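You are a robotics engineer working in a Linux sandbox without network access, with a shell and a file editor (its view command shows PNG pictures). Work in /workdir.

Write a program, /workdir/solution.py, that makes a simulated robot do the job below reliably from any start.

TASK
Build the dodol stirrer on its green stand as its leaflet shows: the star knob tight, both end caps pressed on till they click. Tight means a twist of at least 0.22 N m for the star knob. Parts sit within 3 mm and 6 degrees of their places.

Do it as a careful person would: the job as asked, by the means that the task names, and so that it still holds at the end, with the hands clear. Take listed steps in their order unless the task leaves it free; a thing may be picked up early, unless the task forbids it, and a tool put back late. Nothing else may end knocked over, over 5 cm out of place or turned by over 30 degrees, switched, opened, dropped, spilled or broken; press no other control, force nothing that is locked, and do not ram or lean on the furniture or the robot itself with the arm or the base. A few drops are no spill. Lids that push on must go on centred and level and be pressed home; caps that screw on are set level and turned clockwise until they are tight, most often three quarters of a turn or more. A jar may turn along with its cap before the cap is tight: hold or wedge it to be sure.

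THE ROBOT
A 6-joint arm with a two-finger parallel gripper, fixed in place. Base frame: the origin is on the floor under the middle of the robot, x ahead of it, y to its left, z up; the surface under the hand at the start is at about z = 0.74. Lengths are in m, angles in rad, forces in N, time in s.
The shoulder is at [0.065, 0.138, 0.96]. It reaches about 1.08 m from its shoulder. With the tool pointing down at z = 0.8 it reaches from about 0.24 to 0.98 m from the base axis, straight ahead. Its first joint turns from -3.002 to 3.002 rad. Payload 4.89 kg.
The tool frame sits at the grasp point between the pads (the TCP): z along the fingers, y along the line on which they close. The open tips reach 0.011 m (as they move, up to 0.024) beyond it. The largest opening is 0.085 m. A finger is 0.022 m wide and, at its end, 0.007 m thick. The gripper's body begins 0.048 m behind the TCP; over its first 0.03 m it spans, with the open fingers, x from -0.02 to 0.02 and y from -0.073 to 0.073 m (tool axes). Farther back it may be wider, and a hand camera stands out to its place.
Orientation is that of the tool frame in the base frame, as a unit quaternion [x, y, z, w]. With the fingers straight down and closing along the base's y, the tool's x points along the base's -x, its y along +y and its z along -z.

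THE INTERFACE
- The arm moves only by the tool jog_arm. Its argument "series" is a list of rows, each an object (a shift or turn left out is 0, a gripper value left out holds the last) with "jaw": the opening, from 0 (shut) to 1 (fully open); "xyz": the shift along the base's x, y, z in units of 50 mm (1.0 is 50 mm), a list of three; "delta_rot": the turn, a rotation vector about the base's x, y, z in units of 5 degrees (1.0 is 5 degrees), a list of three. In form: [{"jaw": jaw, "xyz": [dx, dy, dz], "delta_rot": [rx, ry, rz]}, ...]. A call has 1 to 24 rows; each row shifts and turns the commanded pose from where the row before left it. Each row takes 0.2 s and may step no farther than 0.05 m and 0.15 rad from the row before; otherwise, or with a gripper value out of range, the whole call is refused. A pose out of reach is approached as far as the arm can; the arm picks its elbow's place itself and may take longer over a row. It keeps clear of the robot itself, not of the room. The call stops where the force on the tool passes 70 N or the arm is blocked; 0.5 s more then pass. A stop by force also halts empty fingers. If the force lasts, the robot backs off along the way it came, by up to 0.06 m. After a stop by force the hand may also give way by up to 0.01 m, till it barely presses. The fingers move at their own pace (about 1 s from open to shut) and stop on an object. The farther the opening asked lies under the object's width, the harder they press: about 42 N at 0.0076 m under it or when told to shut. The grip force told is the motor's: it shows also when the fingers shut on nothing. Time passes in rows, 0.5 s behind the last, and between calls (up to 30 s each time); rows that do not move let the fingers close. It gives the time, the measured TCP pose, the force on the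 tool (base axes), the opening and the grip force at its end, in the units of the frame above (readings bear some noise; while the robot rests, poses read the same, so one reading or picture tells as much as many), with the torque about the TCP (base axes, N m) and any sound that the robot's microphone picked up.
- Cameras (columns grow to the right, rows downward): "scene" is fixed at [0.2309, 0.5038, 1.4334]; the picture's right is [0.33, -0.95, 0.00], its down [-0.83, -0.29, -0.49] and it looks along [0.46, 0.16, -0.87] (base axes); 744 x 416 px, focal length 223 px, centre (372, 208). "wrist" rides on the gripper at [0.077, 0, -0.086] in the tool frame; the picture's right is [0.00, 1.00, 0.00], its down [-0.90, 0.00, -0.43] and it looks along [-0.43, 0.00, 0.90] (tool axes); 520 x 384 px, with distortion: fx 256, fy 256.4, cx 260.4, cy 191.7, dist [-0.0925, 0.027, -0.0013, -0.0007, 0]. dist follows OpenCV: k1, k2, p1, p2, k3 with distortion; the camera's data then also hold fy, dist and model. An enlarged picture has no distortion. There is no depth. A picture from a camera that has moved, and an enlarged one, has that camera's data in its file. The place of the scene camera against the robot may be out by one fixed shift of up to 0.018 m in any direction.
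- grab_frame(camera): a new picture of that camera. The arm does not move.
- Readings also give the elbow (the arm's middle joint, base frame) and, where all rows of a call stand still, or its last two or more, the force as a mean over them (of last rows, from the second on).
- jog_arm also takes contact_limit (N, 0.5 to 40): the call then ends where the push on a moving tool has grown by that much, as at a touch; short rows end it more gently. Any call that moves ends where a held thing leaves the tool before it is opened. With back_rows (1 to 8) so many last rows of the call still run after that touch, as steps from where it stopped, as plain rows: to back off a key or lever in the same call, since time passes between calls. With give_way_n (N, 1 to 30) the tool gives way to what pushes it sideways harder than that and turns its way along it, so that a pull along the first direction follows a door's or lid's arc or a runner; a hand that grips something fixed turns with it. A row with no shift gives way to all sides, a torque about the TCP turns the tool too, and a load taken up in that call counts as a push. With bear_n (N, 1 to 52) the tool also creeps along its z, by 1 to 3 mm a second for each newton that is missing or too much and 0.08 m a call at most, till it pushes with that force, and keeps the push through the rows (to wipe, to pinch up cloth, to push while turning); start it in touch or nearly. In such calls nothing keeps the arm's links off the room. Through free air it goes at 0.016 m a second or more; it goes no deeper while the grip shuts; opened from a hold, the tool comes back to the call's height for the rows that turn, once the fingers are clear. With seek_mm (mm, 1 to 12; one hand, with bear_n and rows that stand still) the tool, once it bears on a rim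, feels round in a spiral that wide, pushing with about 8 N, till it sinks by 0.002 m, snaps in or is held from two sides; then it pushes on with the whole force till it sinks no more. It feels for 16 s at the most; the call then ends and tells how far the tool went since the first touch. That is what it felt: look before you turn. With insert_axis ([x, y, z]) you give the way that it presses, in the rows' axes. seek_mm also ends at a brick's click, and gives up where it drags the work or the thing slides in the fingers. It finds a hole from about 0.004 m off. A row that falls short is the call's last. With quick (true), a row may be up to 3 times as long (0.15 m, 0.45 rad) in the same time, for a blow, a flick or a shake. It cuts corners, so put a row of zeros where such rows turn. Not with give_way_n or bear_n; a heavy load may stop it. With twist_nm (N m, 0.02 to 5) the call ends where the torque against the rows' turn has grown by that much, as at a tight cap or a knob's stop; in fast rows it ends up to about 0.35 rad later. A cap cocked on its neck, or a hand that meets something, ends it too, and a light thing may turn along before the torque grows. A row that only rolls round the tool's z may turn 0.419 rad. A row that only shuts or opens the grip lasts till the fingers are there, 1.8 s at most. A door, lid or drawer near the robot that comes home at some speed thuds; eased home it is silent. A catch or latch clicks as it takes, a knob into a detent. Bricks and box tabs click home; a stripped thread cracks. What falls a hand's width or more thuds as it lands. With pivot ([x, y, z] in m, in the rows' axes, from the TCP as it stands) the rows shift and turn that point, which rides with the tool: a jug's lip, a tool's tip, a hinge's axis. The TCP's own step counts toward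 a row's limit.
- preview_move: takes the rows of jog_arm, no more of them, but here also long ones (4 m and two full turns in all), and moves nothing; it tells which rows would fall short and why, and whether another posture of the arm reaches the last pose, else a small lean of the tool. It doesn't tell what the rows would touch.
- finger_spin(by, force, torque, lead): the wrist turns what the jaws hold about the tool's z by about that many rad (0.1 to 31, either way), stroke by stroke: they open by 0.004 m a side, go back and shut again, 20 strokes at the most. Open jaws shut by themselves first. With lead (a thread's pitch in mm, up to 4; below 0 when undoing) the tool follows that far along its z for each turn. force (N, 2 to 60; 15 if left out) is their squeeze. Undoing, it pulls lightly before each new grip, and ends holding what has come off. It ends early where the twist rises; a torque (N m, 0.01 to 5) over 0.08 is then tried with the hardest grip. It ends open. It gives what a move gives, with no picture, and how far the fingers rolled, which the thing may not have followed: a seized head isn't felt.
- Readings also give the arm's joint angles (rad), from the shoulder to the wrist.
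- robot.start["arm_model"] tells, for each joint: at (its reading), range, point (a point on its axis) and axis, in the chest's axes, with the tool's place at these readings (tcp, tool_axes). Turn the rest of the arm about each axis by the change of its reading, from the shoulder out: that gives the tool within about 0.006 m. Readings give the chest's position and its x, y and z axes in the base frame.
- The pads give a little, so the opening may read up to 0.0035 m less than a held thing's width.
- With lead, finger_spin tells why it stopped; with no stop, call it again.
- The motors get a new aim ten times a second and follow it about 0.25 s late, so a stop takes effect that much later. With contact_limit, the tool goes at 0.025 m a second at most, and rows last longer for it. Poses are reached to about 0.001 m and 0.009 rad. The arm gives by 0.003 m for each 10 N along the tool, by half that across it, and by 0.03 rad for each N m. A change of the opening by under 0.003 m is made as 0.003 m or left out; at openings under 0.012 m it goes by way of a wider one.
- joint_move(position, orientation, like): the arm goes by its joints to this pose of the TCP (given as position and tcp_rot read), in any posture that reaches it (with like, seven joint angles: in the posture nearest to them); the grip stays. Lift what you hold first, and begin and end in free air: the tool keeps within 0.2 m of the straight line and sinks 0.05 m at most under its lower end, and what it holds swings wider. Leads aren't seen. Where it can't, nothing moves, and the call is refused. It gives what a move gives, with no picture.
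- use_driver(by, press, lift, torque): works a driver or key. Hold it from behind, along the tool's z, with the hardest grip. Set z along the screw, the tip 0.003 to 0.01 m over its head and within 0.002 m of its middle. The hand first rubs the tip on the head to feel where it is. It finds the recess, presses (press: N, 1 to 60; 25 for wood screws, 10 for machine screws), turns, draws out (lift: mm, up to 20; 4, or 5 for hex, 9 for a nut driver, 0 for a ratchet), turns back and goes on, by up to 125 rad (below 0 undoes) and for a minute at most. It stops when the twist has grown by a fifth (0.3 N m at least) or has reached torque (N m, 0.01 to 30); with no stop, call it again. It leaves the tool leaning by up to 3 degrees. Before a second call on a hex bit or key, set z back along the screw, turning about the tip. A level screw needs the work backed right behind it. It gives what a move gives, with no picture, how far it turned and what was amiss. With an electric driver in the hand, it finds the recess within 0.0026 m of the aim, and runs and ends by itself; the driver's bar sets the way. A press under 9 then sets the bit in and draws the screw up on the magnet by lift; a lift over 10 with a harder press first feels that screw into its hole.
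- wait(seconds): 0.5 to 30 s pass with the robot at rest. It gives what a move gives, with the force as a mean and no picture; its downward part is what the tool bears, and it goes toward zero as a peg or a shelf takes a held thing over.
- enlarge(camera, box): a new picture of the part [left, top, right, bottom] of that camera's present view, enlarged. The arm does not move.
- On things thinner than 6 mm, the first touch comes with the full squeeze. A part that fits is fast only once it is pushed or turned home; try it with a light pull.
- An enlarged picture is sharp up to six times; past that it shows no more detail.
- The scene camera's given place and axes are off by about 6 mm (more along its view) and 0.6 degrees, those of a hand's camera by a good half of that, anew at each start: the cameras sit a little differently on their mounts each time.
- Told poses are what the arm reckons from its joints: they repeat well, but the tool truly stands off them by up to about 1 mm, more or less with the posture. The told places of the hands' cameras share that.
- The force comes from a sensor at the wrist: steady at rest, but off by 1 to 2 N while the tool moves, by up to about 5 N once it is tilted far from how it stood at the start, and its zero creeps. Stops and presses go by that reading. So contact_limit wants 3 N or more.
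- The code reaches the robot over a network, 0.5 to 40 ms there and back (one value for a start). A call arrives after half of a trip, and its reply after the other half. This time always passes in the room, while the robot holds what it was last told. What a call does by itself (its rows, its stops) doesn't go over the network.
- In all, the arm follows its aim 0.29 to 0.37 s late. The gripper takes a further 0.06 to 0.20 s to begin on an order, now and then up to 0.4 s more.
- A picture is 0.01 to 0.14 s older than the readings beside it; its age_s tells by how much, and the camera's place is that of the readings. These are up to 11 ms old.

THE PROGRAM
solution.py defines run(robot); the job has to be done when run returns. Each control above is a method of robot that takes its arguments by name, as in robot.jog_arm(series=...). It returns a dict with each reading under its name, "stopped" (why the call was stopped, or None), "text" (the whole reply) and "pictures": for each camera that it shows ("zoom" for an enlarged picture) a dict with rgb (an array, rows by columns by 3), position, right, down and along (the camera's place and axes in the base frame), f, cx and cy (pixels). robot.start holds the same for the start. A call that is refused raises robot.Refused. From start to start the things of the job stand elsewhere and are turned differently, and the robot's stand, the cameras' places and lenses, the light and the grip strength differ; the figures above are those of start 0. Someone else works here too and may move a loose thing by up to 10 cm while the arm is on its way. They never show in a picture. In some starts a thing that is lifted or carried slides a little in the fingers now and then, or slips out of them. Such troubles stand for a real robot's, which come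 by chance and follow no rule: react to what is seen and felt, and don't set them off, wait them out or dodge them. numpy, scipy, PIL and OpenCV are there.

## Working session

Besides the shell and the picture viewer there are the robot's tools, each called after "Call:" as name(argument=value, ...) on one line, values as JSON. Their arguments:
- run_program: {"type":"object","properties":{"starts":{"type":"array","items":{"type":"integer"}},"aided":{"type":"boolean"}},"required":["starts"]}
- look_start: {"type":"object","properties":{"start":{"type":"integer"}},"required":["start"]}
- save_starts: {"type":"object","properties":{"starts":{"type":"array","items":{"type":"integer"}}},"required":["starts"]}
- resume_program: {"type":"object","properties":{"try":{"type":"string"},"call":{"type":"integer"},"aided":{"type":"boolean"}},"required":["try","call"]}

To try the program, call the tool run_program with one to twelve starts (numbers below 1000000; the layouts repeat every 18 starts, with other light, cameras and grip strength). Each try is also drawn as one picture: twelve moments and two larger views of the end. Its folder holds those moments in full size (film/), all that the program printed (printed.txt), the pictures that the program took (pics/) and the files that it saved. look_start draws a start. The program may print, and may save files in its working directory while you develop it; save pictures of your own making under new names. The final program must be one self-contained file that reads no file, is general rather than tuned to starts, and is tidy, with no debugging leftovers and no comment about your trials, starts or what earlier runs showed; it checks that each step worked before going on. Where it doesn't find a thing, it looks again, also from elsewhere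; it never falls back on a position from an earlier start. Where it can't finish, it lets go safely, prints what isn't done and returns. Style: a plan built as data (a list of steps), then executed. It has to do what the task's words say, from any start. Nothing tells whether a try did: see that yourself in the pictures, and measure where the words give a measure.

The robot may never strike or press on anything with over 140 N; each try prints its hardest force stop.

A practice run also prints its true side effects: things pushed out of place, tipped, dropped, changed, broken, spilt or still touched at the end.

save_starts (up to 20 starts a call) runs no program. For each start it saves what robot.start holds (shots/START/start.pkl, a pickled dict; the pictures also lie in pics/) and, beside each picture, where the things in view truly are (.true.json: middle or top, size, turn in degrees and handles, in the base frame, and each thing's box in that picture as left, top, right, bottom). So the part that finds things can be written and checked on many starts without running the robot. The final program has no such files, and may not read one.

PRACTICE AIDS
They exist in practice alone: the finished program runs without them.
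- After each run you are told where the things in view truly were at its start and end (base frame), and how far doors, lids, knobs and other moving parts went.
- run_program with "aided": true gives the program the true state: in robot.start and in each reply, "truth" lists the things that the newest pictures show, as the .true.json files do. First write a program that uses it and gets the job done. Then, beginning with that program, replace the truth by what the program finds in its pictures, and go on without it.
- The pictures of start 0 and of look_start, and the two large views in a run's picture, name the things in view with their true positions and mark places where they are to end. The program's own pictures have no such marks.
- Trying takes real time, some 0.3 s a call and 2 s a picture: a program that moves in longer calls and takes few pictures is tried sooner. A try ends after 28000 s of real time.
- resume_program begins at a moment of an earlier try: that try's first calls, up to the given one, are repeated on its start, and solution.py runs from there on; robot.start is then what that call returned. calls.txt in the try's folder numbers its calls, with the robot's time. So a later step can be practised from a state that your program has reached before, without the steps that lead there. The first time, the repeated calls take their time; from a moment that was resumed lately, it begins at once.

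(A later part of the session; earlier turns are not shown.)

```bash
mkdir -p /workdir/dev; cd /workdir; cat > dev/xlib.py <<'E'
"""exploration helpers (development only)"""
import numpy as np, cv2, pickle
from scipy.spatial.transform import Rotation as Rot
Z=np.array([0,0,1.])
def unit(v): v=np.asarray(v,float); return v/np.linalg.norm(v)
def pose(R=np.eye(3),p=(0,0,0)):
    T=np.eye(4); T[:3,:3]=R; T[:3,3]=p; return T
def rv(v): return Rot.from_rotvec(v).as_matrix()
def inv(T): return pose(T[:3,:3].T,-T[:3,:3].T@T[:3,3])
s_,c_=0.4303,0.9027
CAM=pose(np.array([[0,1,0],[-c_,0,-s_],[-s_,0,c_]]).T,[0.077,0,-0.086])
def ik(T):
    a=T[:3,2]; w2=T[:3,3]-0.242*a-np.array([0.06,0,0.96])
    r=np.hypot(w2[0],w2[1])
    if r<0.2: return None
    q1=np.arctan2(w2[1],w2[0])-np.arcsin(0.134/r)
    u=np.array([np.cos(q1),np.sin(q1),0]); v=np.array([-u[1],u[0],0])
    w=np.cross(a,v)
    if np.linalg.norm(w)<0.2: return None
    w=unit(w); q6=np.arccos(a@v)
    phi=np.arctan2(-w[2],w@u)
    p=w2-0.1*w; x,z=p@u,p[2]; d=np.hypot(x,z)
    c=(d*d-0.425**2-0.392**2)/(2*0.425*0.392)
    if abs(c)>1: return None
    q4=np.arccos(c); q2=np.arctan2(x,z)-np.arctan2(0.392*np.sin(q4),0.425+0.392*np.cos(q4))
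    q5=q2+q4-phi
    q7=np.arctan2(np.cross(-w,T[:3,0])@a,-w@T[:3,0])
    if q4>2.8 or q4<0.15 or abs(q7)>3.0 or q5<-1.1 or q5>4.7: return None
    return np.array([q1,q2,0,q4,q5,q6,q7])
class X:
    def __init__(s,robot):
        s.r=robot; s.last=robot.start; s.log=[]; s.truth={}
    def T(s): return pose(Rot.from_quat(s.last['tcp_rot']).as_matrix(),s.last['position'])
    def jm(s,T):
        q=ik(T)
        if q is None: print('no ik'); return False
        try: s.last=s.r.joint_move(position=T[:3,3].tolist(),orientation=Rot.from_matrix(T[:3,:3]).as_quat().tolist(),like=q.tolist())
        except s.r.Refused as e: print('refused',e); return False
        if s.last['stopped']: print('stopped',s.last['stopped'])
        return True
    def line(s,T,step=0.045,jaw=None,**kw):
        T0=s.T(); d=T[:3,3]-T0[:3,3]; w=Rot.from_matrix(T[:3,:3]@T0[:3,:3].T).as_rotvec()
        n=int(max(1,np.ceil(np.linalg.norm(d)/step),np.ceil(np.linalg.norm(w)/0.14)))
        row={'xyz':(d/n/0.05).tolist(),'delta_rot':(np.degrees(w)/n/5).tolist()}
        if jaw is not None: row['jaw']=jaw/0.085
        while n>0:
            s.last=s.r.jog_arm(series=[row]*min(n,24),**kw); n-=24
            if s.last['stopped']: print('stopped',s.last['stopped']); break
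        return s.last
    def jaw(s,w):
        s.last=s.r.jog_arm(series=[{'jaw':w/0.085}]); return s.last
    def campose(s,P,az,el,D):
        """camera looks at P from azimuth az / elevation el, fingers above the view"""
        along=-np.array([np.cos(el)*np.cos(az),np.cos(el)*np.sin(az),np.sin(el)])
        right=np.array([np.sin(az),-np.cos(az),0])
        return pose(np.array([right,np.cross(along,right),along]).T,np.asarray(P)-D*along)
    def zoom(s,P,rad,tag,cam='wrist'):
        if cam=='wrist': C=s.T()@CAM; f,cx,cy=256,260,192; asp=520/384
        else:
            p=s.scene; C=pose(np.array([p['right'],p['down'],p['along']]).T,p['position']); f,cx,cy=p['f'],p['cx'],p['cy']; asp=744/416
        q=inv(C)@np.r_[P,1]; u,v=f*q[0]/q[2]+cx,f*q[1]/q[2]+cy; h=max(f*rad/q[2],32); w=h*asp
        r=s.r.enlarge(camera=cam,box=[max(0,int(u-w)),max(0,int(v-h)),min(2*int(cx),int(u+w)),min(2*int(cy),int(v+h))])
        s.log.append(dict(tag=tag,cam=cam,pic=r['pictures']['zoom'],T=s.T(),q=s.last['joint angles'],w=s.last['grip_width'],truth=r.get('truth')))
    def save(s,name='log.pkl'): pickle.dump(s.log,open(name,'wb'))
E
cat > solution.py <<'E'
import sys; sys.path.insert(0,'/workdir/dev')
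from xlib import *
def run(robot):
    x=X(robot); x.scene=robot.start['pictures']['scene']
    tr={t['name']:np.array(t['centre']) for t in robot.start['truth']}
    tr['stirrer paddle']=np.array([0.438,0.537,0.756])
    tr['post']=np.array([0.59,0.46,0.83]); tr['stand']=np.array([0.49,0.55,0.76]); tr['holders']=np.array([0.69,0.43,0.78])
    rad={'stirrer pan':0.14,'paddle shaft':0.09,'stirrer paddle':0.045,'gear arm':0.11,'brass bush':0.025,'large gear':0.05,'small gear':0.04,'crank':0.05,'star knob':0.025,'blue end cap':0.015,'post':0.06,'stand':0.17,'holders':0.07}
    def up():
        T=x.T()
        if T[2,3]<1.0: T[2,3]=1.0; x.line(T)
    for n in rad:
        P=tr[n]; b=np.arctan2(-P[1],-P[0])
        D=0.3 if rad[n]>0.08 else 0.22
        for az,el in ((0,89.9),(1.6,89.9),(-1.6,89.9),(0,60),(0.6,35)):
            if n=='paddle shaft' and el<40: az=-0.0
            C=x.campose(P,b+az,np.radians(el),D+(0.08 if el<40 else 0)); T=C@inv(CAM)
            if ik(T) is None: print('skip',n,az,el); continue
            if np.linalg.norm(T[:3,3]-x.T()[:3,3])>0.2: up()
            if x.jm(T): x.zoom(P,rad[n],n)
        x.save()
E
```

```text
(no output)
```

Call:
run_program(starts=[12], aided=true)

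```text
start 12: the program ran to its end; ended at 166 s after 131 calls; force stops 3, the hardest at 117 N; side effects: none; picture: runs/004_start12/film.png
truly, at the start (base frame, m): stirrer pan middle [0.195, 0.808, 0.776], turned 140.0 degrees; paddle shaft middle [0.821, 0.406, 0.821], turned 128.0 degrees; stirrer paddle middle [0.795, 0.505, 0.746], turned -134.0 degrees; stirrer paddle middle [0.438, 0.537, 0.756], turned 96.0 degrees; stirrer paddle middle [0.497, 0.583, 0.756], turned 107.0 degrees; gear arm middle [0.323, 0.43, 0.786], turned 131.0 degrees; brass bush middle [0.766, 0.137, 0.751], turned 139.0 degrees; large gear middle [0.531, 0.186, 0.756], turned 18.0 degrees; small gear middle [0.494, 0.043, 0.769], turned -160.0 degrees; crank middle [0.75, 0.256, 0.772], turned -165.0 degrees; star knob middle [0.425, 0.316, 0.753], turned -151.0 degrees; yellow end cap middle [0.659, 0.497, 0.749], turned 46.0 degrees; blue end cap middle [0.52, 0.48, 0.758], turned 3.0 degrees; stirrer parts board middle [0.686, 0.318, 0.769], turned -45.0 degrees
truly, at the end (base frame, m): stirrer pan middle [0.195, 0.808, 0.776], turned 140.0 degrees; paddle shaft middle [0.821, 0.406, 0.821], turned 128.0 degrees; stirrer paddle middle [0.795, 0.505, 0.746], turned -134.0 degrees; stirrer paddle middle [0.438, 0.537, 0.756], turned 96.0 degrees; stirrer paddle middle [0.497, 0.583, 0.756], turned 107.0 degrees; gear arm middle [0.323, 0.43, 0.786], turned 131.0 degrees; brass bush middle [0.766, 0.137, 0.751], turned 139.0 degrees; large gear middle [0.531, 0.186, 0.756], turned 18.0 degrees; small gear middle [0.494, 0.043, 0.769], turned -160.0 degrees; crank middle [0.75, 0.256, 0.772], turned -165.0 degrees; star knob middle [0.425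, 0.316, 0.753], turned -151.0 degrees; yellow end cap middle [0.659, 0.497, 0.749], turned 46.0 degrees; blue end cap middle [0.52, 0.48, 0.758], turned 3.0 degrees; stirrer parts board middle [0.686, 0.318, 0.769], turned -45.0 degrees
skip stirrer pan 0 89.9
skip paddle shaft 0 89.9
stopped the arm was blocked (forearm on something outside); the commanded pose is now the measured one
stopped the arm was blocked (forearm on something outside); the commanded pose is now the measured one
stopped the arm was blocked (forearm on something outside); the commanded pose is now the measured one
stopped the arm was blocked; the commanded pose is now the measured one
stopped the arm was blocked; the commanded pose is now the measured one
stopped the arm was blocked; the commanded pose is now the measured one
stopped the arm was blocked; the commanded pose is now the measured one
stopped the force on the tool passed its limit at 105 N (the readings are from after the stop); the commanded pose is now the measured one
stopped the force on the tool passed its limit at 117 N (the readings are from after the stop); the commanded pose is now the measured one
stopped the force on the tool passed its limit at 79 N (the readings are from after the stop); the commanded pose is now the measured one
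skip holders 0 89.9
```

```bash
cd /workdir; cat runs/004*/printed.txt
```

```text
skip stirrer pan 0 89.9
skip paddle shaft 0 89.9
stopped the arm was blocked (forearm on something outside); the commanded pose is now the measured one
stopped the arm was blocked (forearm on something outside); the commanded pose is now the measured one
stopped the arm was blocked (forearm on something outside); the commanded pose is now the measured one
stopped the arm was blocked; the commanded pose is now the measured one
stopped the arm was blocked; the commanded pose is now the measured one
stopped the arm was blocked; the commanded pose is now the measured one
stopped the arm was blocked; the commanded pose is now the measured one
stopped the force on the tool passed its limit at 105 N (the readings are from after the stop); the commanded pose is now the measured one
stopped the force on the tool passed its limit at 117 N (the readings are from after the stop); the commanded pose is now the measured one
stopped the force on the tool passed its limit at 79 N (the readings are from after the stop); the commanded pose is now the measured one
skip holders 0 89.9
```

```bash
cd /workdir; cat > dev/sheet.py <<'E'
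import pickle,sys,cv2,numpy as np
def sheet(ims,cols,name,size=None):
    h,w=size or ims[0].shape[:2]
    out=[]
    for im in ims:
        s=min(h/im.shape[0],w/im.shape[1]); im=cv2.resize(im,None,fx=s,fy=s,interpolation=cv2.INTER_AREA) if abs(s-1)>0.01 else im
        c=np.zeros((h,w,3),np.uint8); c[:im.shape[0],:im.shape[1]]=im[:h,:w]; out.append(c)
    while len(out)%cols: out.append(np.zeros((h,w,3),np.uint8))
    cv2.imwrite(name,np.vstack([np.hstack(out[i:i+cols]) for i in range(0,len(out),cols)]))
if __name__=='__main__':
    log=pickle.load(open(sys.argv[1],'rb')); idx=eval(sys.argv[2])
    ims=[]
    for i in idx:
        im=log[i]['pic']['rgb'][:,:,::-1].copy(); cv2.putText(im,str(i),(5,20),0,0.7,(0,0,255),2); ims.append(im)
    sheet(ims,int(sys.argv[3]) if len(sys.argv)>3 else 3,'/workdir/tmp/s.png',(384,520))
E
python3 -c "
import pickle
l=pickle.load(open('runs/004_start12/log.pkl','rb'))
print([(i,e['tag']) for i,e in enumerate(l)])"
python3 dev/sheet.py runs/004_start12/log.pkl "range(0,12)"; cp tmp/s.png tmp/s1.png;  python3 dev/sheet.py runs/004_start12/log.pkl "[12,13,16,17,18,21,22,23,26,27,28,31]"; cp tmp/s.png tmp/s2.png; python3 dev/sheet.py runs/004_start12/log.pkl "[32,33,36,37,38,41,42,43,46,47,48,51]"; cp tmp/s.png tmp/s3.png
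```

```text
[(0, 'stirrer pan'), (1, 'stirrer pan'), (2, 'stirrer pan'), (3, 'stirrer pan'), (4, 'paddle shaft'), (5, 'paddle shaft'), (6, 'paddle shaft'), (7, 'paddle shaft'), (8, 'stirrer paddle'), (9, 'stirrer paddle'), (10, 'stirrer paddle'), (11, 'stirrer paddle'), (12, 'stirrer paddle'), (13, 'gear arm'), (14, 'gear arm'), (15, 'gear arm'), (16, 'gear arm'), (17, 'gear arm'), (18, 'brass bush'), (19, 'brass bush'), (20, 'brass bush'), (21, 'brass bush'), (22, 'brass bush'), (23, 'large gear'), (24, 'large gear'), (25, 'large gear'), (26, 'large gear'), (27, 'large gear'), (28, 'small gear'), (29, 'small gear'), (30, 'small gear'), (31, 'small gear'), (32, 'small gear'), (33, 'crank'), (34, 'crank'), (35, 'crank'), (36, 'crank'), (37, 'crank'), (38, 'star knob'), (39, 'star knob'), (40, 'star knob'), (41, 'star knob'), (42, 'star knob'), (43, 'blue end cap'), (44, 'blue end cap'), (45, 'blue end cap'), (46, 'blue end cap'), (47, 'blue end cap'), (48, 'post'), (49, 'post'), (50, 'post'), (51, 'post'), (52, 'post'), (53, 'stand'), (54, 'stand'), (55, 'stand'), (56, 'stand'), (57, 'stand'), (58, 'holders'), (59, 'holders'), (60, 'holders'), (61, 'holders')]
```

View /workdir/tmp/s1.png

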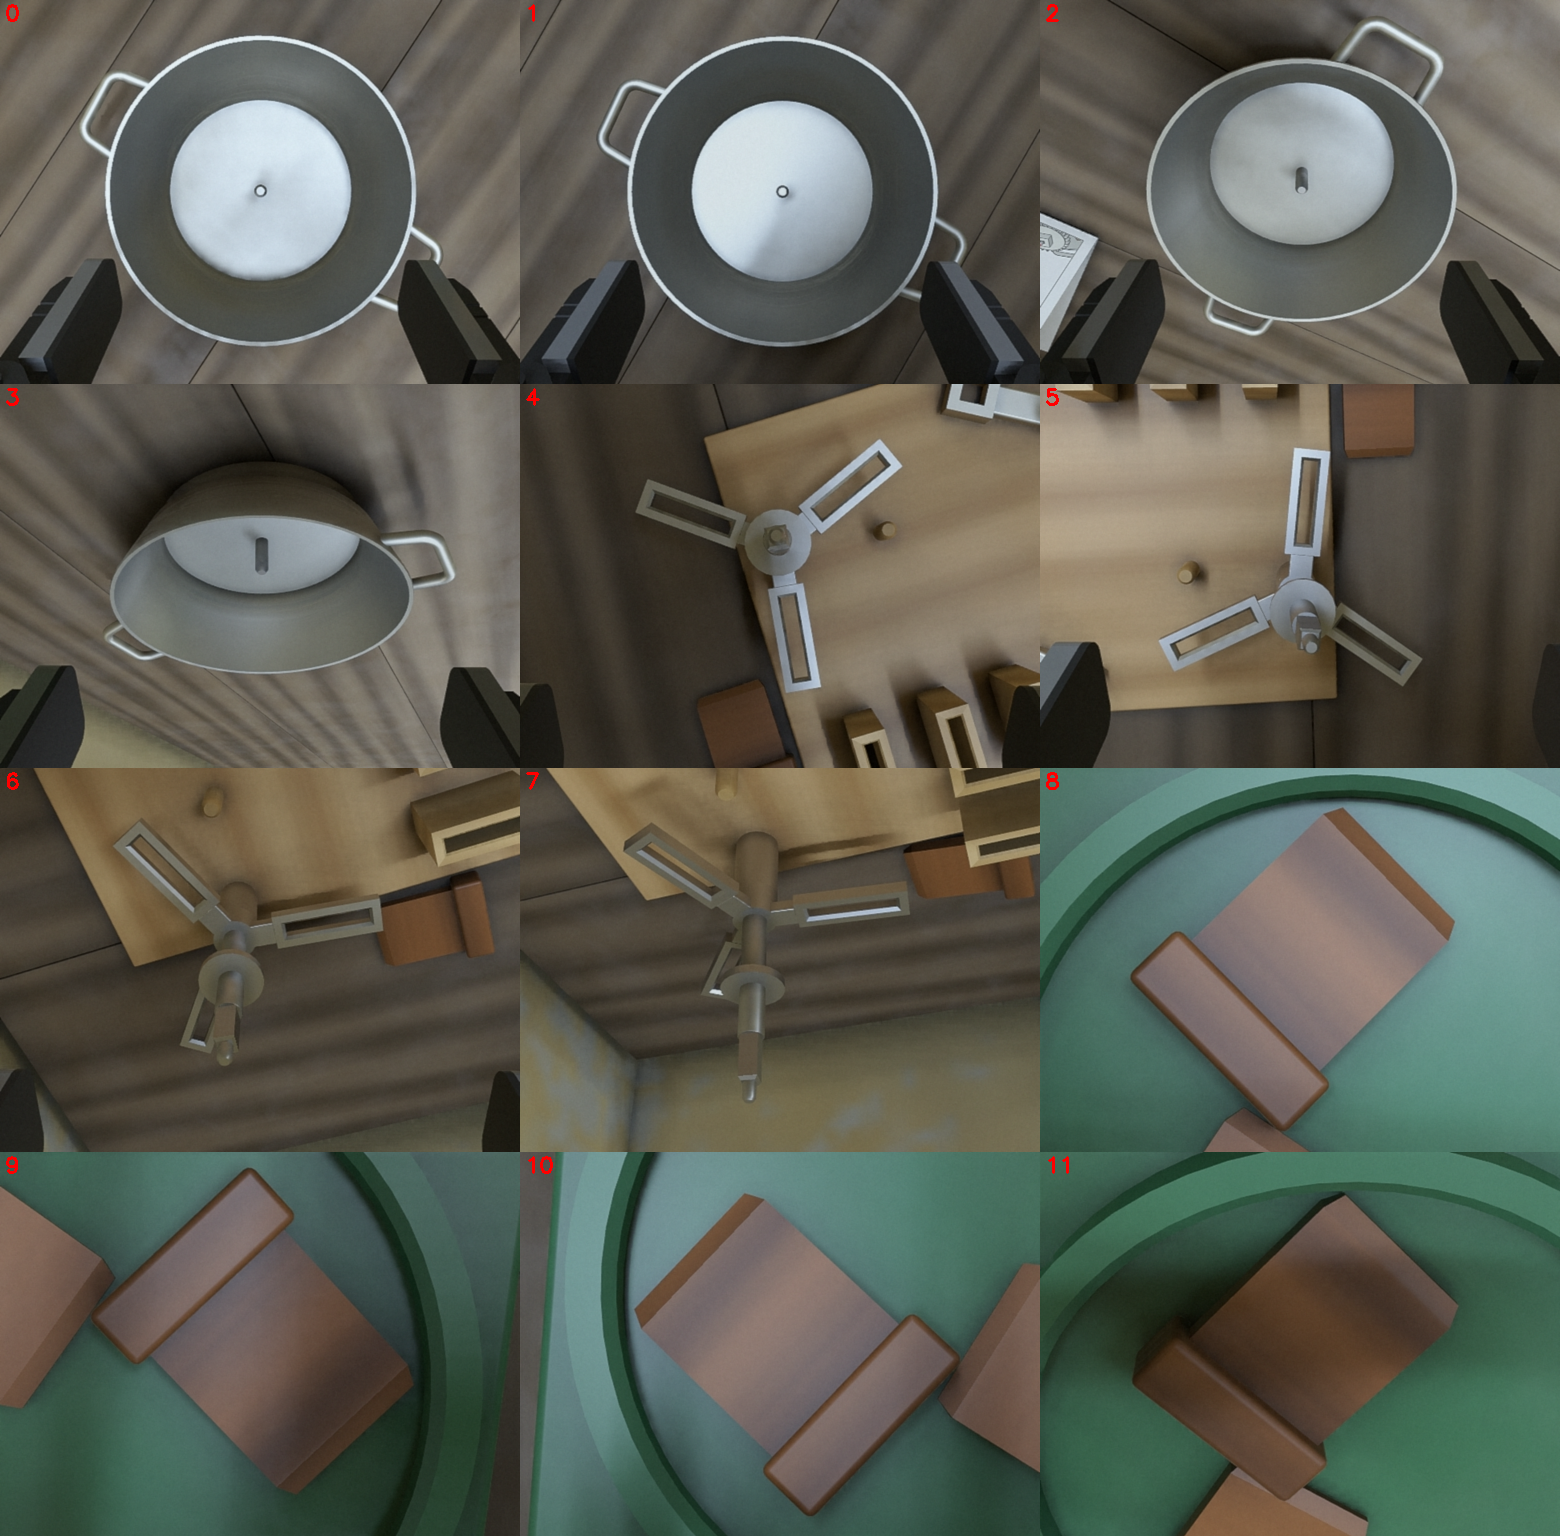

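View /workdir/tmp/s2.png

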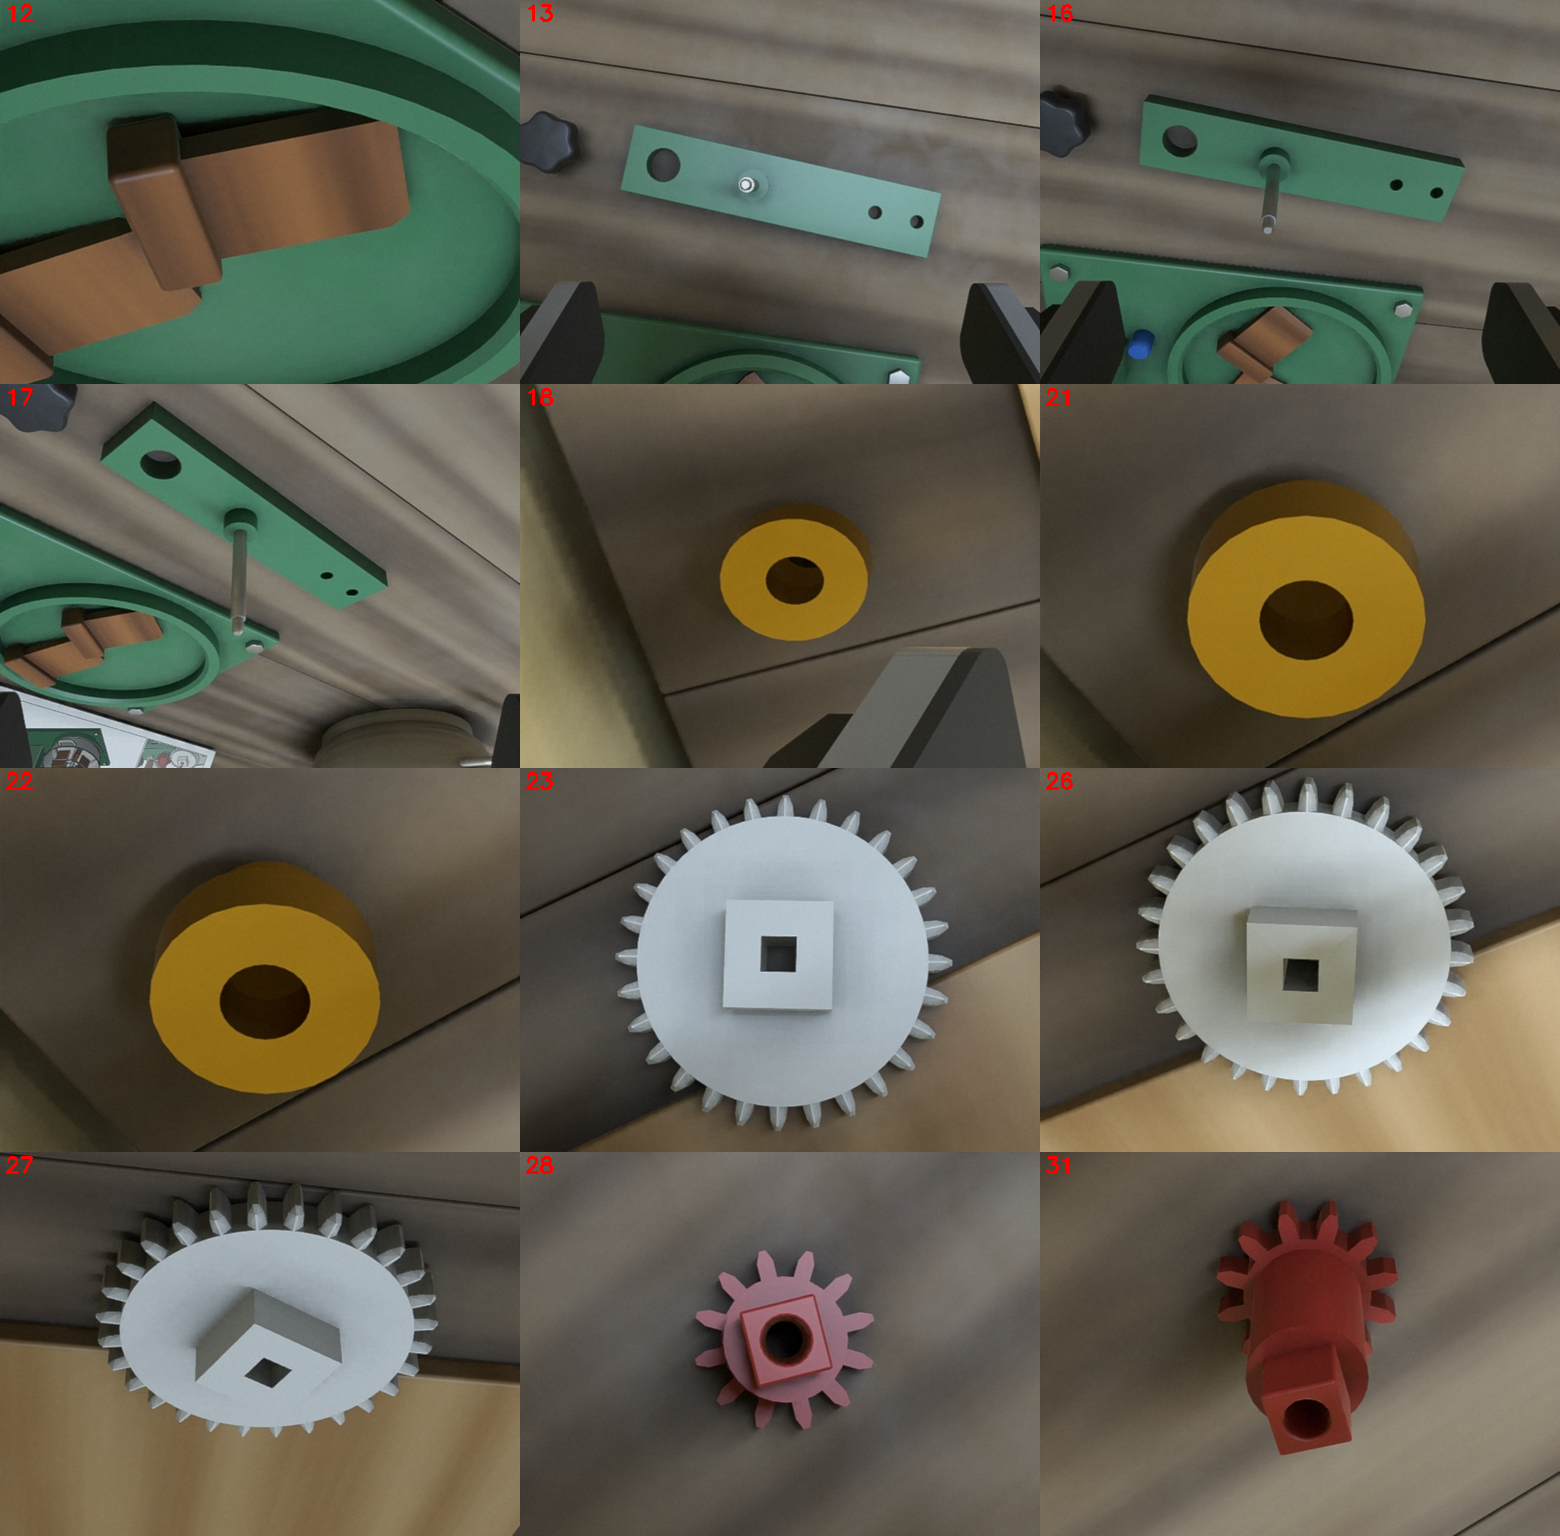

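View /workdir/tmp/s3.png

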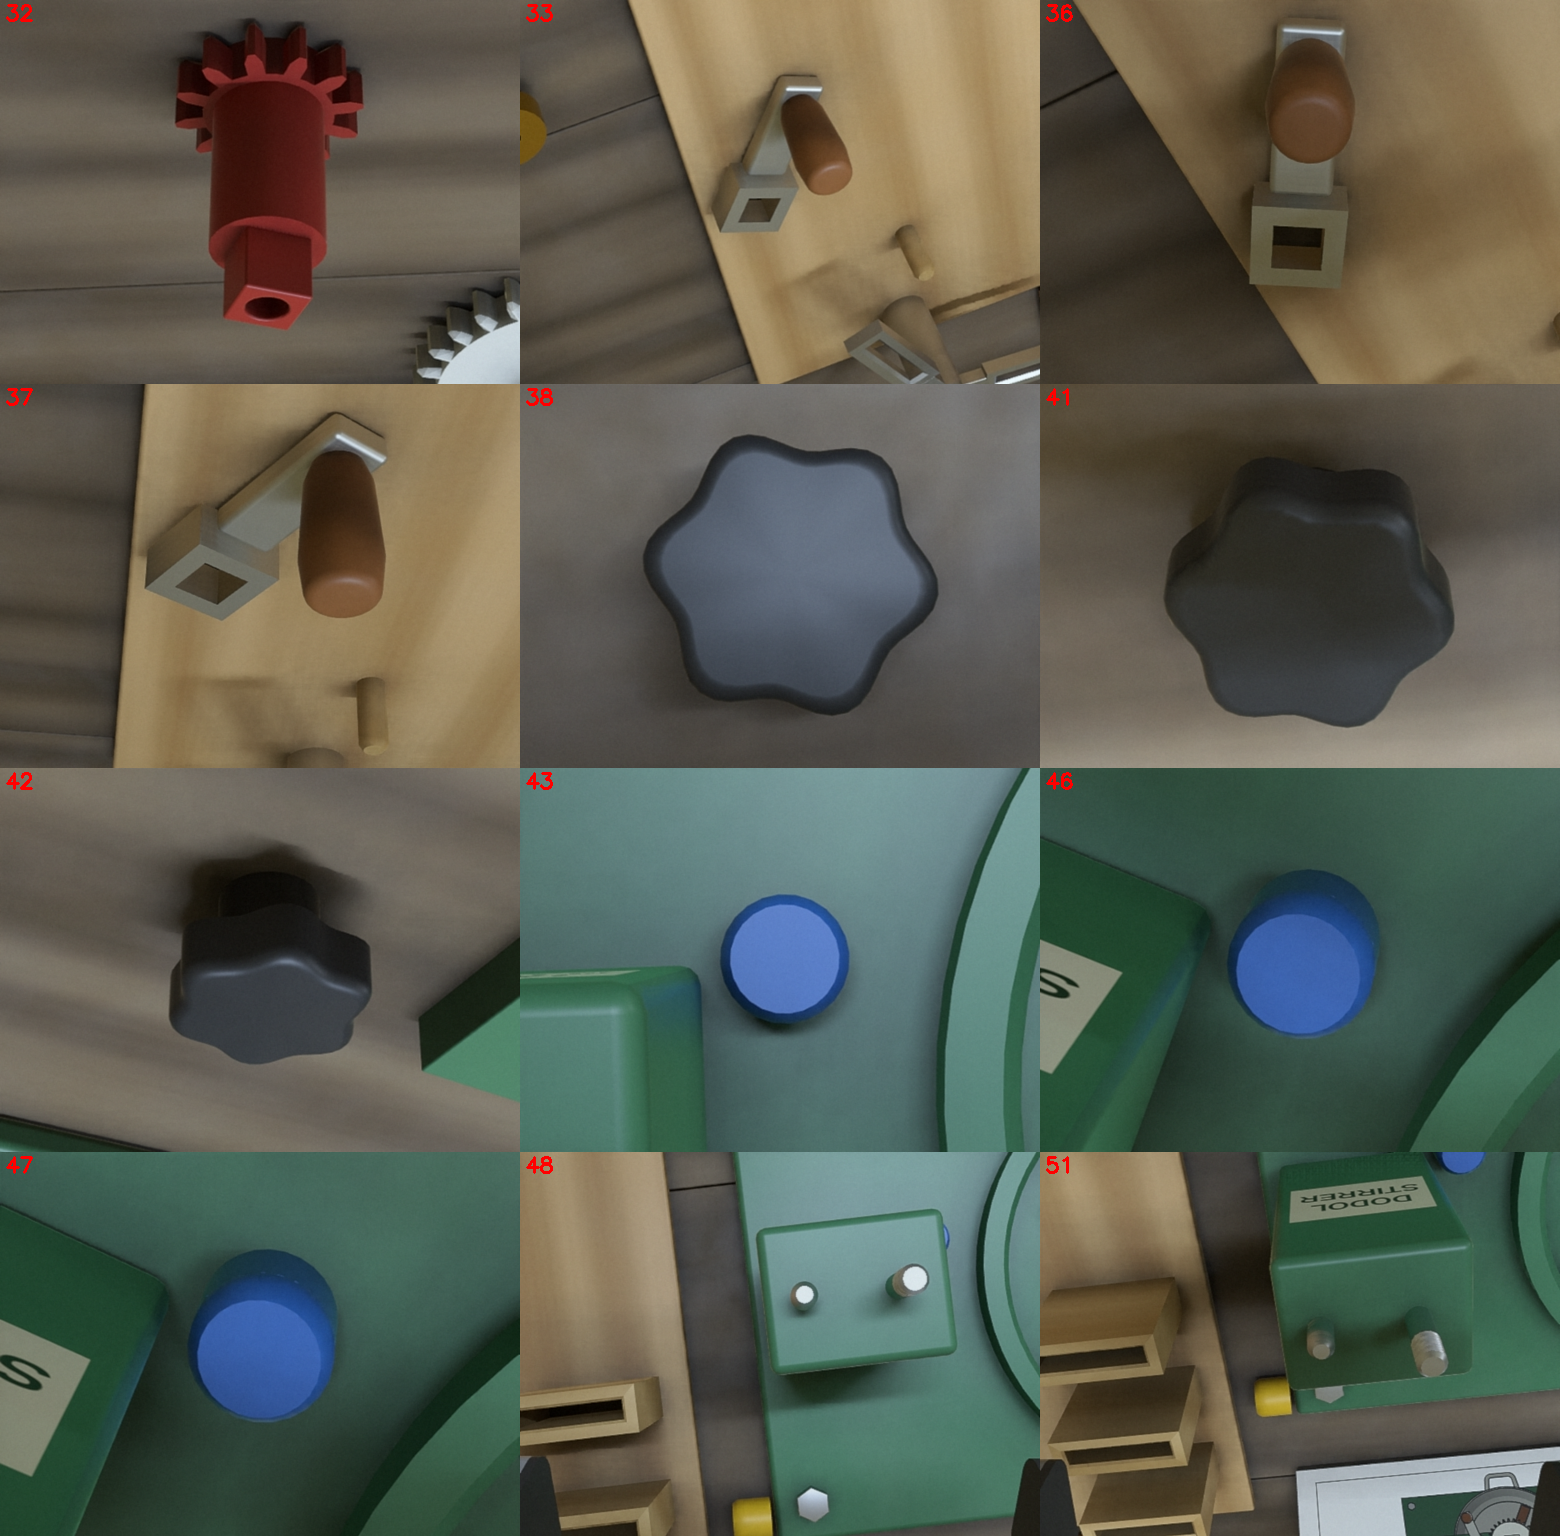

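```bash
cd /workdir; cat > dev/p1_geometry.py <<'E'
"""Builds the dodol stirrer on its green stand, following the leaflet."""
import itertools

import cv2
import numpy as np
from scipy.spatial import cKDTree
from scipy.spatial.transform import Rotation

MM = 1e-3
DEG = np.pi / 180
EX, EY, EZ = np.eye(3)


# ---------------------------------------------------------------- rigid motions

def unit(v):
    v = np.asarray(v, float)
    return v / (np.linalg.norm(v, axis=-1, keepdims=True) + 1e-12)


def rot(vector):
    return Rotation.from_rotvec(np.array(vector, float)).as_matrix()


def rotvec(R):
    return Rotation.from_matrix(R[:3, :3]).as_rotvec()


def pose(R=None, p=(0, 0, 0)):
    T = np.eye(4)
    if R is not None:
        T[:3, :3] = R
    T[:3, 3] = p
    return T


def shift(x=0.0, y=0.0, z=0.0):
    return pose(None, (x, y, z))


def spin(angle, p=(0, 0, 0)):
    """A turn about z, placed at p."""
    c, s = np.cos(angle), np.sin(angle)
    return pose(np.array([[c, -s, 0], [s, c, 0], [0, 0, 1]]), p)


def inv(T):
    return pose(T[:3, :3].T, -T[:3, :3].T @ T[:3, 3])


def apply(T, points):
    return np.asarray(points) @ T[:3, :3].T + T[:3, 3]


def moved(T, by):
    return pose(T[:3, :3], T[:3, 3] + by)


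def turned(T, vector, about):
    """T turned by a rotation vector about a point."""
    R = rot(vector)
    return pose(R, about - R @ about) @ T


def between(A, B, s):
    turn = rotvec(B[:3, :3] @ A[:3, :3].T)
    return pose(rot(s * turn) @ A[:3, :3], (1 - s) * A[:3, 3] + s * B[:3, 3])


def heading(T):
    return np.arctan2(T[1, 0] - T[0, 1], T[0, 0] + T[1, 1])


def tilt(T):
    return np.arccos(np.clip(T[2, 2], -1, 1))


def wrap(angle, period=2 * np.pi):
    return (angle + period / 2) % period - period / 2


def angle_between(A, B):
    return np.linalg.norm(rotvec(B[:3, :3] @ A[:3, :3].T))


def swing(a, b):
    """The shortest rotation vector that takes direction a to direction b."""
    axis = np.cross(a, b)
    return unit(axis) * np.arctan2(np.linalg.norm(axis), np.dot(a, b))


def bearing(angle):
    return np.array([np.cos(angle), np.sin(angle), 0.0])


# ---------------------------------------------------------------- solids (sizes in mm)

def circle(r, n=24):
    a = 2 * np.pi * np.arange(n) / n
    return r * np.c_[np.cos(a), np.sin(a)]


def rectangle(x, y):
    return np.array([[1, -1], [1, 1], [-1, 1], [-1, -1]]) * [x / 2, y / 2]


class Solid:
    """A skin through rings (outline, z), given from the underside round the outside to the top."""

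    def __init__(self, rings, at=None, seen=True, crease=28 * DEG):
        grid = MM * np.array([np.c_[ring, np.full(len(ring), z)] for ring, z in rings])
        if at is not None:
            grid = apply(pose(at[:3, :3], at[:3, 3] * MM), grid)
        a, b = grid[:-1], np.roll(grid[:-1], -1, 1)
        d, c = grid[1:], np.roll(grid[1:], -1, 1)
        normal = unit(1e6 * np.cross(c - a, d - b))
        faces = np.concatenate([np.stack([a, b, c], 2), np.stack([a, c, d], 2)]).reshape(-1, 3, 3)
        area = np.linalg.norm(np.cross(faces[:, 1] - faces[:, 0], faces[:, 2] - faces[:, 0]), axis=1)
        self.faces = faces[area > 1e-12]
        edges = [np.stack([a, d, np.roll(normal, 1, 1), normal], 2).reshape(-1, 4, 3),
                 np.stack([a[1:], b[1:], normal[:-1], normal[1:]], 2).reshape(-1, 4, 3)]
        if np.allclose(grid[0], grid[-1]):
            edges.append(np.stack([a[0], b[0], normal[-1], normal[0]], 1))
        edges = np.concatenate(edges)
        bend = np.einsum('ij,ij->i', edges[:, 2], edges[:, 3])
        keep = (bend < 0.99995) & (np.linalg.norm(edges[:, 1] - edges[:, 0], axis=1) > 1e-6) & seen
        self.edges, self.creased = edges[keep], bend[keep] < np.cos(crease)


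def loft(rings, **options):
    """A closed solid through the rings."""
    first, last = rings[0], rings[-1]
    return Solid([(0 * first[0], first[1]), *rings, (0 * last[0], last[1])], **options)


def prism(outline, z0, z1, **options):
    return loft([(outline, z0), (outline, z1)], **options)


def lathe(profile, n=24, **options):
    return Solid([(circle(r, n), z) for r, z in profile], **options)


def tube(inner, outer, z0, z1, **options):
    return Solid([(inner, z0), (outer, z0), (outer, z1), (inner, z1), (inner, z0)], **options)


def block(x, y, z0, z1, radius=0.0, **options):
    """A box, with its edges rounded by the radius."""
    if not radius:
        return prism(rectangle(x, y), z0, z1, **options)
    corners = np.repeat(rectangle(x - 2 * radius, y - 2 * radius), 3, axis=0)
    angles = np.repeat(np.arange(4) - 1, 3) * np.pi / 2 + np.tile(np.arange(3), 4) * np.pi / 4
    out = radius * np.c_[np.cos(angles), np.sin(angles)]
    cut = 0.293 * radius
    return loft([(corners + 0.02 * out, z0), (corners + 0.707 * out, z0 + cut), (corners + out, z0 + radius),
                 (corners + out, z1 - radius), (corners + 0.707 * out, z1 - cut), (corners + 0.02 * out, z1)],
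                crease=40 * DEG, **options)


def rod(start, end, r, **options):
    way = np.subtract(end, start)
    at = pose(rot(swing(EZ, unit(way))), start)
    return lathe([(0, 0), (r, 0), (r, np.linalg.norm(way)), (0, np.linalg.norm(way))], 12, at=at,
                 crease=np.pi, **options)


def mouth(outline, z, at=None):
    """The rim of a hole in a face that looks up: an edge to be seen, with no body."""
    rim = Solid([(1.01 * outline, z), (outline, z), (outline, z - 0.01)], at=at)
    rim.faces = rim.faces[:0]
    flat = np.linalg.norm(rim.edges[:, 1] - rim.edges[:, 0], axis=1) > 2e-5
    rim.edges, rim.creased = rim.edges[flat], rim.creased[flat]
    rim.edges[:, 3] = rim.edges[:, 2]
    return rim


class Shape:
    """Solids joined to one body: faces that hide things, edges to be seen and points to keep clear of."""

    def __init__(self, *solids):
        self.faces = np.concatenate([s.faces for s in solids])
        self.edges = np.concatenate([s.edges for s in solids])
        self.creased = np.concatenate([s.creased for s in solids])
        self.corners = np.unique(self.faces.reshape(-1, 3).round(6), axis=0)
        low, high = self.corners.min(0), self.corners.max(0)
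        self.middle = (low + high) / 2
        self.radius = np.linalg.norm(self.corners - self.middle, axis=1).max()
        self._clouds = {}

    def cloud(self, spacing=2.5 * MM):
        """Points that cover the surface."""
        if spacing not in self._clouds:
            points = []
            for a, b, c in self.faces:
                n = int(max(np.linalg.norm(b - a), np.linalg.norm(c - a), np.linalg.norm(c - b)) / (0.7 * spacing)) + 1
                i, j = np.triu_indices(n + 1)
                points.append(a + np.outer(i / n, b - a) + np.outer(1 - j / n, c - a))
            points = np.concatenate(points)
            points = points[np.argsort(-np.linalg.norm(points - self.middle, axis=1))]
            _, first = np.unique(np.floor(points / spacing).astype(int), axis=0, return_index=True)
            self._clouds[spacing] = points[first]
        return self._clouds[spacing]
E
cat > dev/p3_fit.py <<'E'
from p1_geometry import *  # DEV


# ---------------------------------------------------------------- pictures and edge fitting

class View:
    """An undistorted picture with its camera. `mount` holds the correction of the camera's told place."""

    def __init__(self, picture, mount):
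        self.rgb = np.ascontiguousarray(picture['rgb'])
        self.height, self.width = self.rgb.shape[:2]
        self.f = picture['f']
        self.centre = np.array([picture['cx'], picture['cy']]) - 0.5
        axes = np.array([picture['right'], picture['down'], picture['along']]).T
        self.told = pose(Rotation.from_matrix(axes).as_matrix(), picture['position'])
        self.mount = mount
        self.hidden = np.zeros((0, 3, 3))
        self.tone = cv2.GaussianBlur(np.log(self.rgb.astype(np.float32) + 20), (0, 0), 0.8)

    @property
    def camera(self):
        return self.told @ self.mount

    def pixels(self, seen):
        """Pixels of points given in the camera's frame."""
        return self.f * seen[..., :2] / np.maximum(seen[..., 2:], 1e-3) + self.centre

    def project(self, points):
        return self.pixels(apply(inv(self.camera), points))

    def inside(self, pixels, margin=2):
        return ((pixels > margin) & (pixels < [self.width - 1 - margin, self.height - 1 - margin])).all(-1)

    def on_plane(self, pixels, z):
        """Where the pixels' rays meet a level plane."""
        flat = (np.asarray(pixels, float) - self.centre) / self.f
        rays = np.concatenate([flat, np.ones_like(flat[..., :1])], -1) @ self.camera[:3, :3].T
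        return self.camera[:3, 3] + rays * ((z - self.camera[2, 3]) / rays[..., 2:])

    def scale(self, point):
        """Pixels to a metre at a point."""
        return self.f / max(apply(inv(self.camera), point)[2], 0.02)


def covered(points, faces, slack=0.8 * MM):
    """Which points lie behind one of the faces; both in the camera's frame."""
    if not len(faces) or not len(points):
        return np.zeros(len(points), bool)
    faces = faces[(faces[:, :, 2] > 0.005).all(1)]
    flat, spot = faces[:, :, :2] / faces[:, :, 2:], points[:, :2] / points[:, 2:]
    faces = faces[((flat.max(1) > spot.min(0)) & (flat.min(1) < spot.max(0))).all(1)]
    a, b, c = faces[:, 0], faces[:, 1], faces[:, 2]
    sides = np.stack([np.cross(b, c), np.cross(c, a), np.cross(a, b)])
    volume = np.einsum('ij,ij->i', a, sides[0])
    front = volume < -1e-13
    sides = (sides[:, front] / volume[front, None]).astype(np.float32)
    near = (points * (1 - slack / np.linalg.norm(points, axis=1, keepdims=True))).astype(np.float32)
    u, v, w = (near @ side.T for side in sides)
    return ((u >= 0) & (v >= 0) & (w >= 0) & (u + v + w > 1)).any(1)


def outline(shape, T, view, others=None, count=320):
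    """Points on the edges of a shape that a view shows: (edge numbers, points in the shape's frame)."""
    seen = inv(view.camera) @ T
    eye = inv(seen)[:3, 3]
    edges = shape.edges
    ray = eye - edges[:, 0]
    first, second = (np.einsum('ij,ij->i', ray, edges[:, k]) > 0 for k in (2, 3))
    chosen = np.flatnonzero((first != second) | (shape.creased & first))
    ends = view.pixels(apply(seen, edges[chosen, :2]))
    length = np.minimum(np.linalg.norm(ends[:, 1] - ends[:, 0], axis=1), 2000)
    total = np.r_[0, np.cumsum(length)]
    step = max(total[-1] / count, 2.5)
    marks = np.arange(step / 2, total[-1], step)
    k = np.searchsorted(total, marks) - 1
    number, part = chosen[k], ((marks - total[k]) / length[k])[:, None]
    points = edges[number, 0] * (1 - part) + edges[number, 1] * part
    there = apply(seen, points)
    keep = view.inside(view.pixels(there)) & (there[:, 2] > 0.02)
    number, points, there = number[keep], points[keep], there[keep]
    faces = [apply(seen, shape.faces), view.hidden]
    if others is not None:
        faces.append(apply(inv(view.camera), others))
    keep = ~covered(there, np.concatenate(faces))
    return number[keep], points[keep]


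class Match:
    """The edges in a picture that lie near a shape's outline, and how a motion would shift that outline."""

    def __init__(self, shape, T, view, visible, reach):
        self.number, self.local = visible
        seen = inv(view.camera) @ T
        self.points = apply(T, self.local)
        self.seen = apply(seen, self.local)
        way = unit(shape.edges[self.number, 1] - shape.edges[self.number, 0]) @ seen[:3, :3].T
        self.pixels = view.pixels(self.seen)
        along = unit(view.pixels(self.seen + 1e-4 * way) - self.pixels)
        self.normal = np.c_[-along[:, 1], along[:, 0]]
        depth = self.seen[:, 2:]
        self.slope = np.c_[self.normal, -(self.normal * self.seen[:, :2]).sum(1, keepdims=True) / depth] * view.f / depth
        self.world_slope = self.slope @ view.camera[:3, :3].T
        self.offsets, self.strength = self._search(view, along, reach)

    def _search(self, view, along, reach, keep=5):
        steps = np.arange(-reach - 2, reach + 3, dtype=np.float32)
        lines = []
        for side in (-1.5, 0, 1.5):
            at = (self.pixels + side * along)[:, None] + steps[:, None] * self.normal[:, None]
            at = at.astype(np.float32)
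            lines.append(cv2.remap(view.tone, at[..., 0], at[..., 1], cv2.INTER_LINEAR, borderMode=cv2.BORDER_REPLICATE))
        mean = sum(lines) / 3
        across = contrast((mean[:, 2:] - mean[:, :-2]) / 2)
        edge = np.maximum(across - contrast((lines[2] - lines[0])[:, 1:-1] / 3), 0)
        left, mid, right = across[:, :-2], across[:, 1:-1], across[:, 2:]
        peak = np.where((mid > left) & (mid >= right), edge[:, 1:-1], 0)
        exact = steps[2:-2] + 0.5 * (left - right) / np.minimum(left - 2 * mid + right, -1e-9)
        best = np.argsort(-peak / (1 + np.abs(steps[2:-2]) / reach), axis=1)[:, :keep]
        peak = np.take_along_axis(peak, best, 1)
        return np.where(peak > 0, np.take_along_axis(exact, best, 1), 99), peak ** 2 / (peak ** 2 + 0.025 ** 2)

    def pull(self, shifted, spread):
        """For each point: how far its edge is off, and the weight of that."""
        off = self.offsets - shifted[:, None]
        weight = self.strength * np.exp(-0.5 * (off / spread) ** 2)
        total = weight.sum(1)
        return (weight * off).sum(1) / (total + 1e-9), total / (total + 0.15)

    def support(self, spread):
        return (self.strength * np.exp(-0.5 * (self.offsets / spread) ** 2)).max(1)

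    def by_body(self, about):
        """Pixel shift for a turn about a point and a shift of the shape, in base axes."""
        return np.c_[np.cross(self.points - about, self.world_slope), self.world_slope]

    def by_mount(self):
        """Pixel shift for a turn and a shift of the camera, in its own axes."""
        return -np.c_[np.cross(self.seen, self.slope), self.slope]


def contrast(step):
    """The size of a step in log colour; a change of hue counts more than one of brightness."""
    grey = step.mean(-1, keepdims=True)
    return np.sqrt(grey[..., 0] ** 2 + 3 * ((step - grey) ** 2).mean(-1))
E
cat > dev/measure.py <<'E'
"""joint fit of mount, poses and shape parameters (development only)"""
import sys,pickle; sys.path.insert(0,'/workdir/dev')
from p3_fit import *
from sheet import sheet
def draw(view,items,scale=1):
    im=cv2.resize(view.rgb[:,:,::-1],None,fx=scale,fy=scale,interpolation=cv2.INTER_CUBIC)
    for sh,T in items:
        n,p=outline(sh,T,view,count=900)
        for u in view.project(apply(T,p)): 
            a=((u+0.5)*scale-0.5).round().astype(int); im[a[1],a[0]]=(0,255,255) 
    return im
class Obj:
    def __init__(s,make,par,T,views,free='xyzabc',fixed=()):
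        s.make,s.par,s.T,s.views,s.free,s.fixed=make,dict(par),T,views,free,fixed
    def shape(s,**d): 
        p=dict(s.par)
        for k in d: p[k]+=d[k]
        return s.make(type('P',(),p))
def joint(objs,mount,spreads,fit_mount=True,fit_shape=True,prior=1.0,verbose=False):
    for sp in spreads:
        cols=6; info=[]
        for o in objs:
            names=[k for k in o.par if k not in o.fixed] if fit_shape else []
            info.append((cols,names)); cols+=6+len(names)
        blocks=[]; P=np.zeros(cols); P[:3]=1/0.01**2; P[3:6]=1/0.005**2
        if not fit_mount: P[:6]=1e16
        for o,(c,names) in zip(objs,info):
            sh=o.shape(); ds=[o.shape(**{k:0.01}) for k in names]
            for i,k in enumerate('abcxyz'): P[c+i]=1e16 if k not in o.free else (1/0.2**2 if i<3 else 1/0.02**2)
            P[c+6:c+6+len(names)]=prior
            for v in o.views:
                vis=outline(sh,o.T,v,count=500)
                if len(vis[0])<3: continue
                spx=max(sp*MM*v.scale(apply(o.T,sh.middle)),0.9)
                m=Match(sh,o.T,v,vis,int(2.5*spx+2))
                J=np.zeros((len(vis[0]),cols)); J[:,c:c+6]=m.by_body(o.T[:3,3])
                if v.mount is mount: J[:,:6]=m.by_mount()
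                e=sh.edges[vis[0]]; t=(np.linalg.norm(vis[1]-e[:,0],axis=1)/np.linalg.norm(e[:,1]-e[:,0],axis=1))[:,None]
                for i,d in enumerate(ds):
                    if len(d.edges)!=len(sh.edges): print('topology',names[i]); continue
                    e2=d.edges[vis[0]]; dp=(e2[:,0]*(1-t)+e2[:,1]*t-vis[1])/0.01
                    J[:,c+6+i]=((dp@o.T[:3,:3].T)*m.world_slope).sum(1)
                blocks.append((m,J,spx))
        x=np.zeros(cols)
        for it in range(6):
            H=np.diag(P); g=-P*x
            for m,J,spx in blocks:
                r,w=m.pull(J@x,spx); w=w/spx**2*0.2
                H=H+(J.T*w)@J; g=g+J.T@(w*r)
            x=x+np.linalg.solve(H,g)
        mount[:]=mount@pose(rot(x[:3]),x[3:6]); sd=np.sqrt(np.diag(np.linalg.inv(H)))
        for o,(c,names) in zip(objs,info):
            o.T=moved(turned(o.T,x[c:c+3],o.T[:3,3]),x[c+3:c+6]); o.sd={}
            for i,k in enumerate(names): o.par[k]+=x[c+6+i]; o.sd[k]=sd[c+6+i]
    if verbose: print('support',[round(float(m.support(1.0).mean()),2) for m,J,s in blocks])
def report(o,name=''):
    print(name,'at',(o.T[:3,3]*1000).round(1),'yaw %.1f tilt %.1f'%(heading(o.T)/DEG,tilt(o.T)/DEG),', '.join('%s=%.2f%s'%(k,v,'?' if getattr(o,'sd',{}).get(k,0)>0.3 else '') for k,v in o.par.items()))
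def tri(obs):
    """triangulate [(view,(u,v))...]"""
    A=np.zeros((3,3)); b=np.zeros(3)
    for v,px in obs:
        o=v.camera[:3,3]; d=unit(v.camera[:3,:3]@np.r_[(np.array(px)-v.centre)/v.f,1]); M=np.eye(3)-np.outer(d,d); A+=M; b+=M@o
    return np.linalg.solve(A,b)
E
python3 dev/sheet.py runs/004_start12/log.pkl "[52,53,54,55,56,57,58,60,61]"
```

```text
(no output)
```

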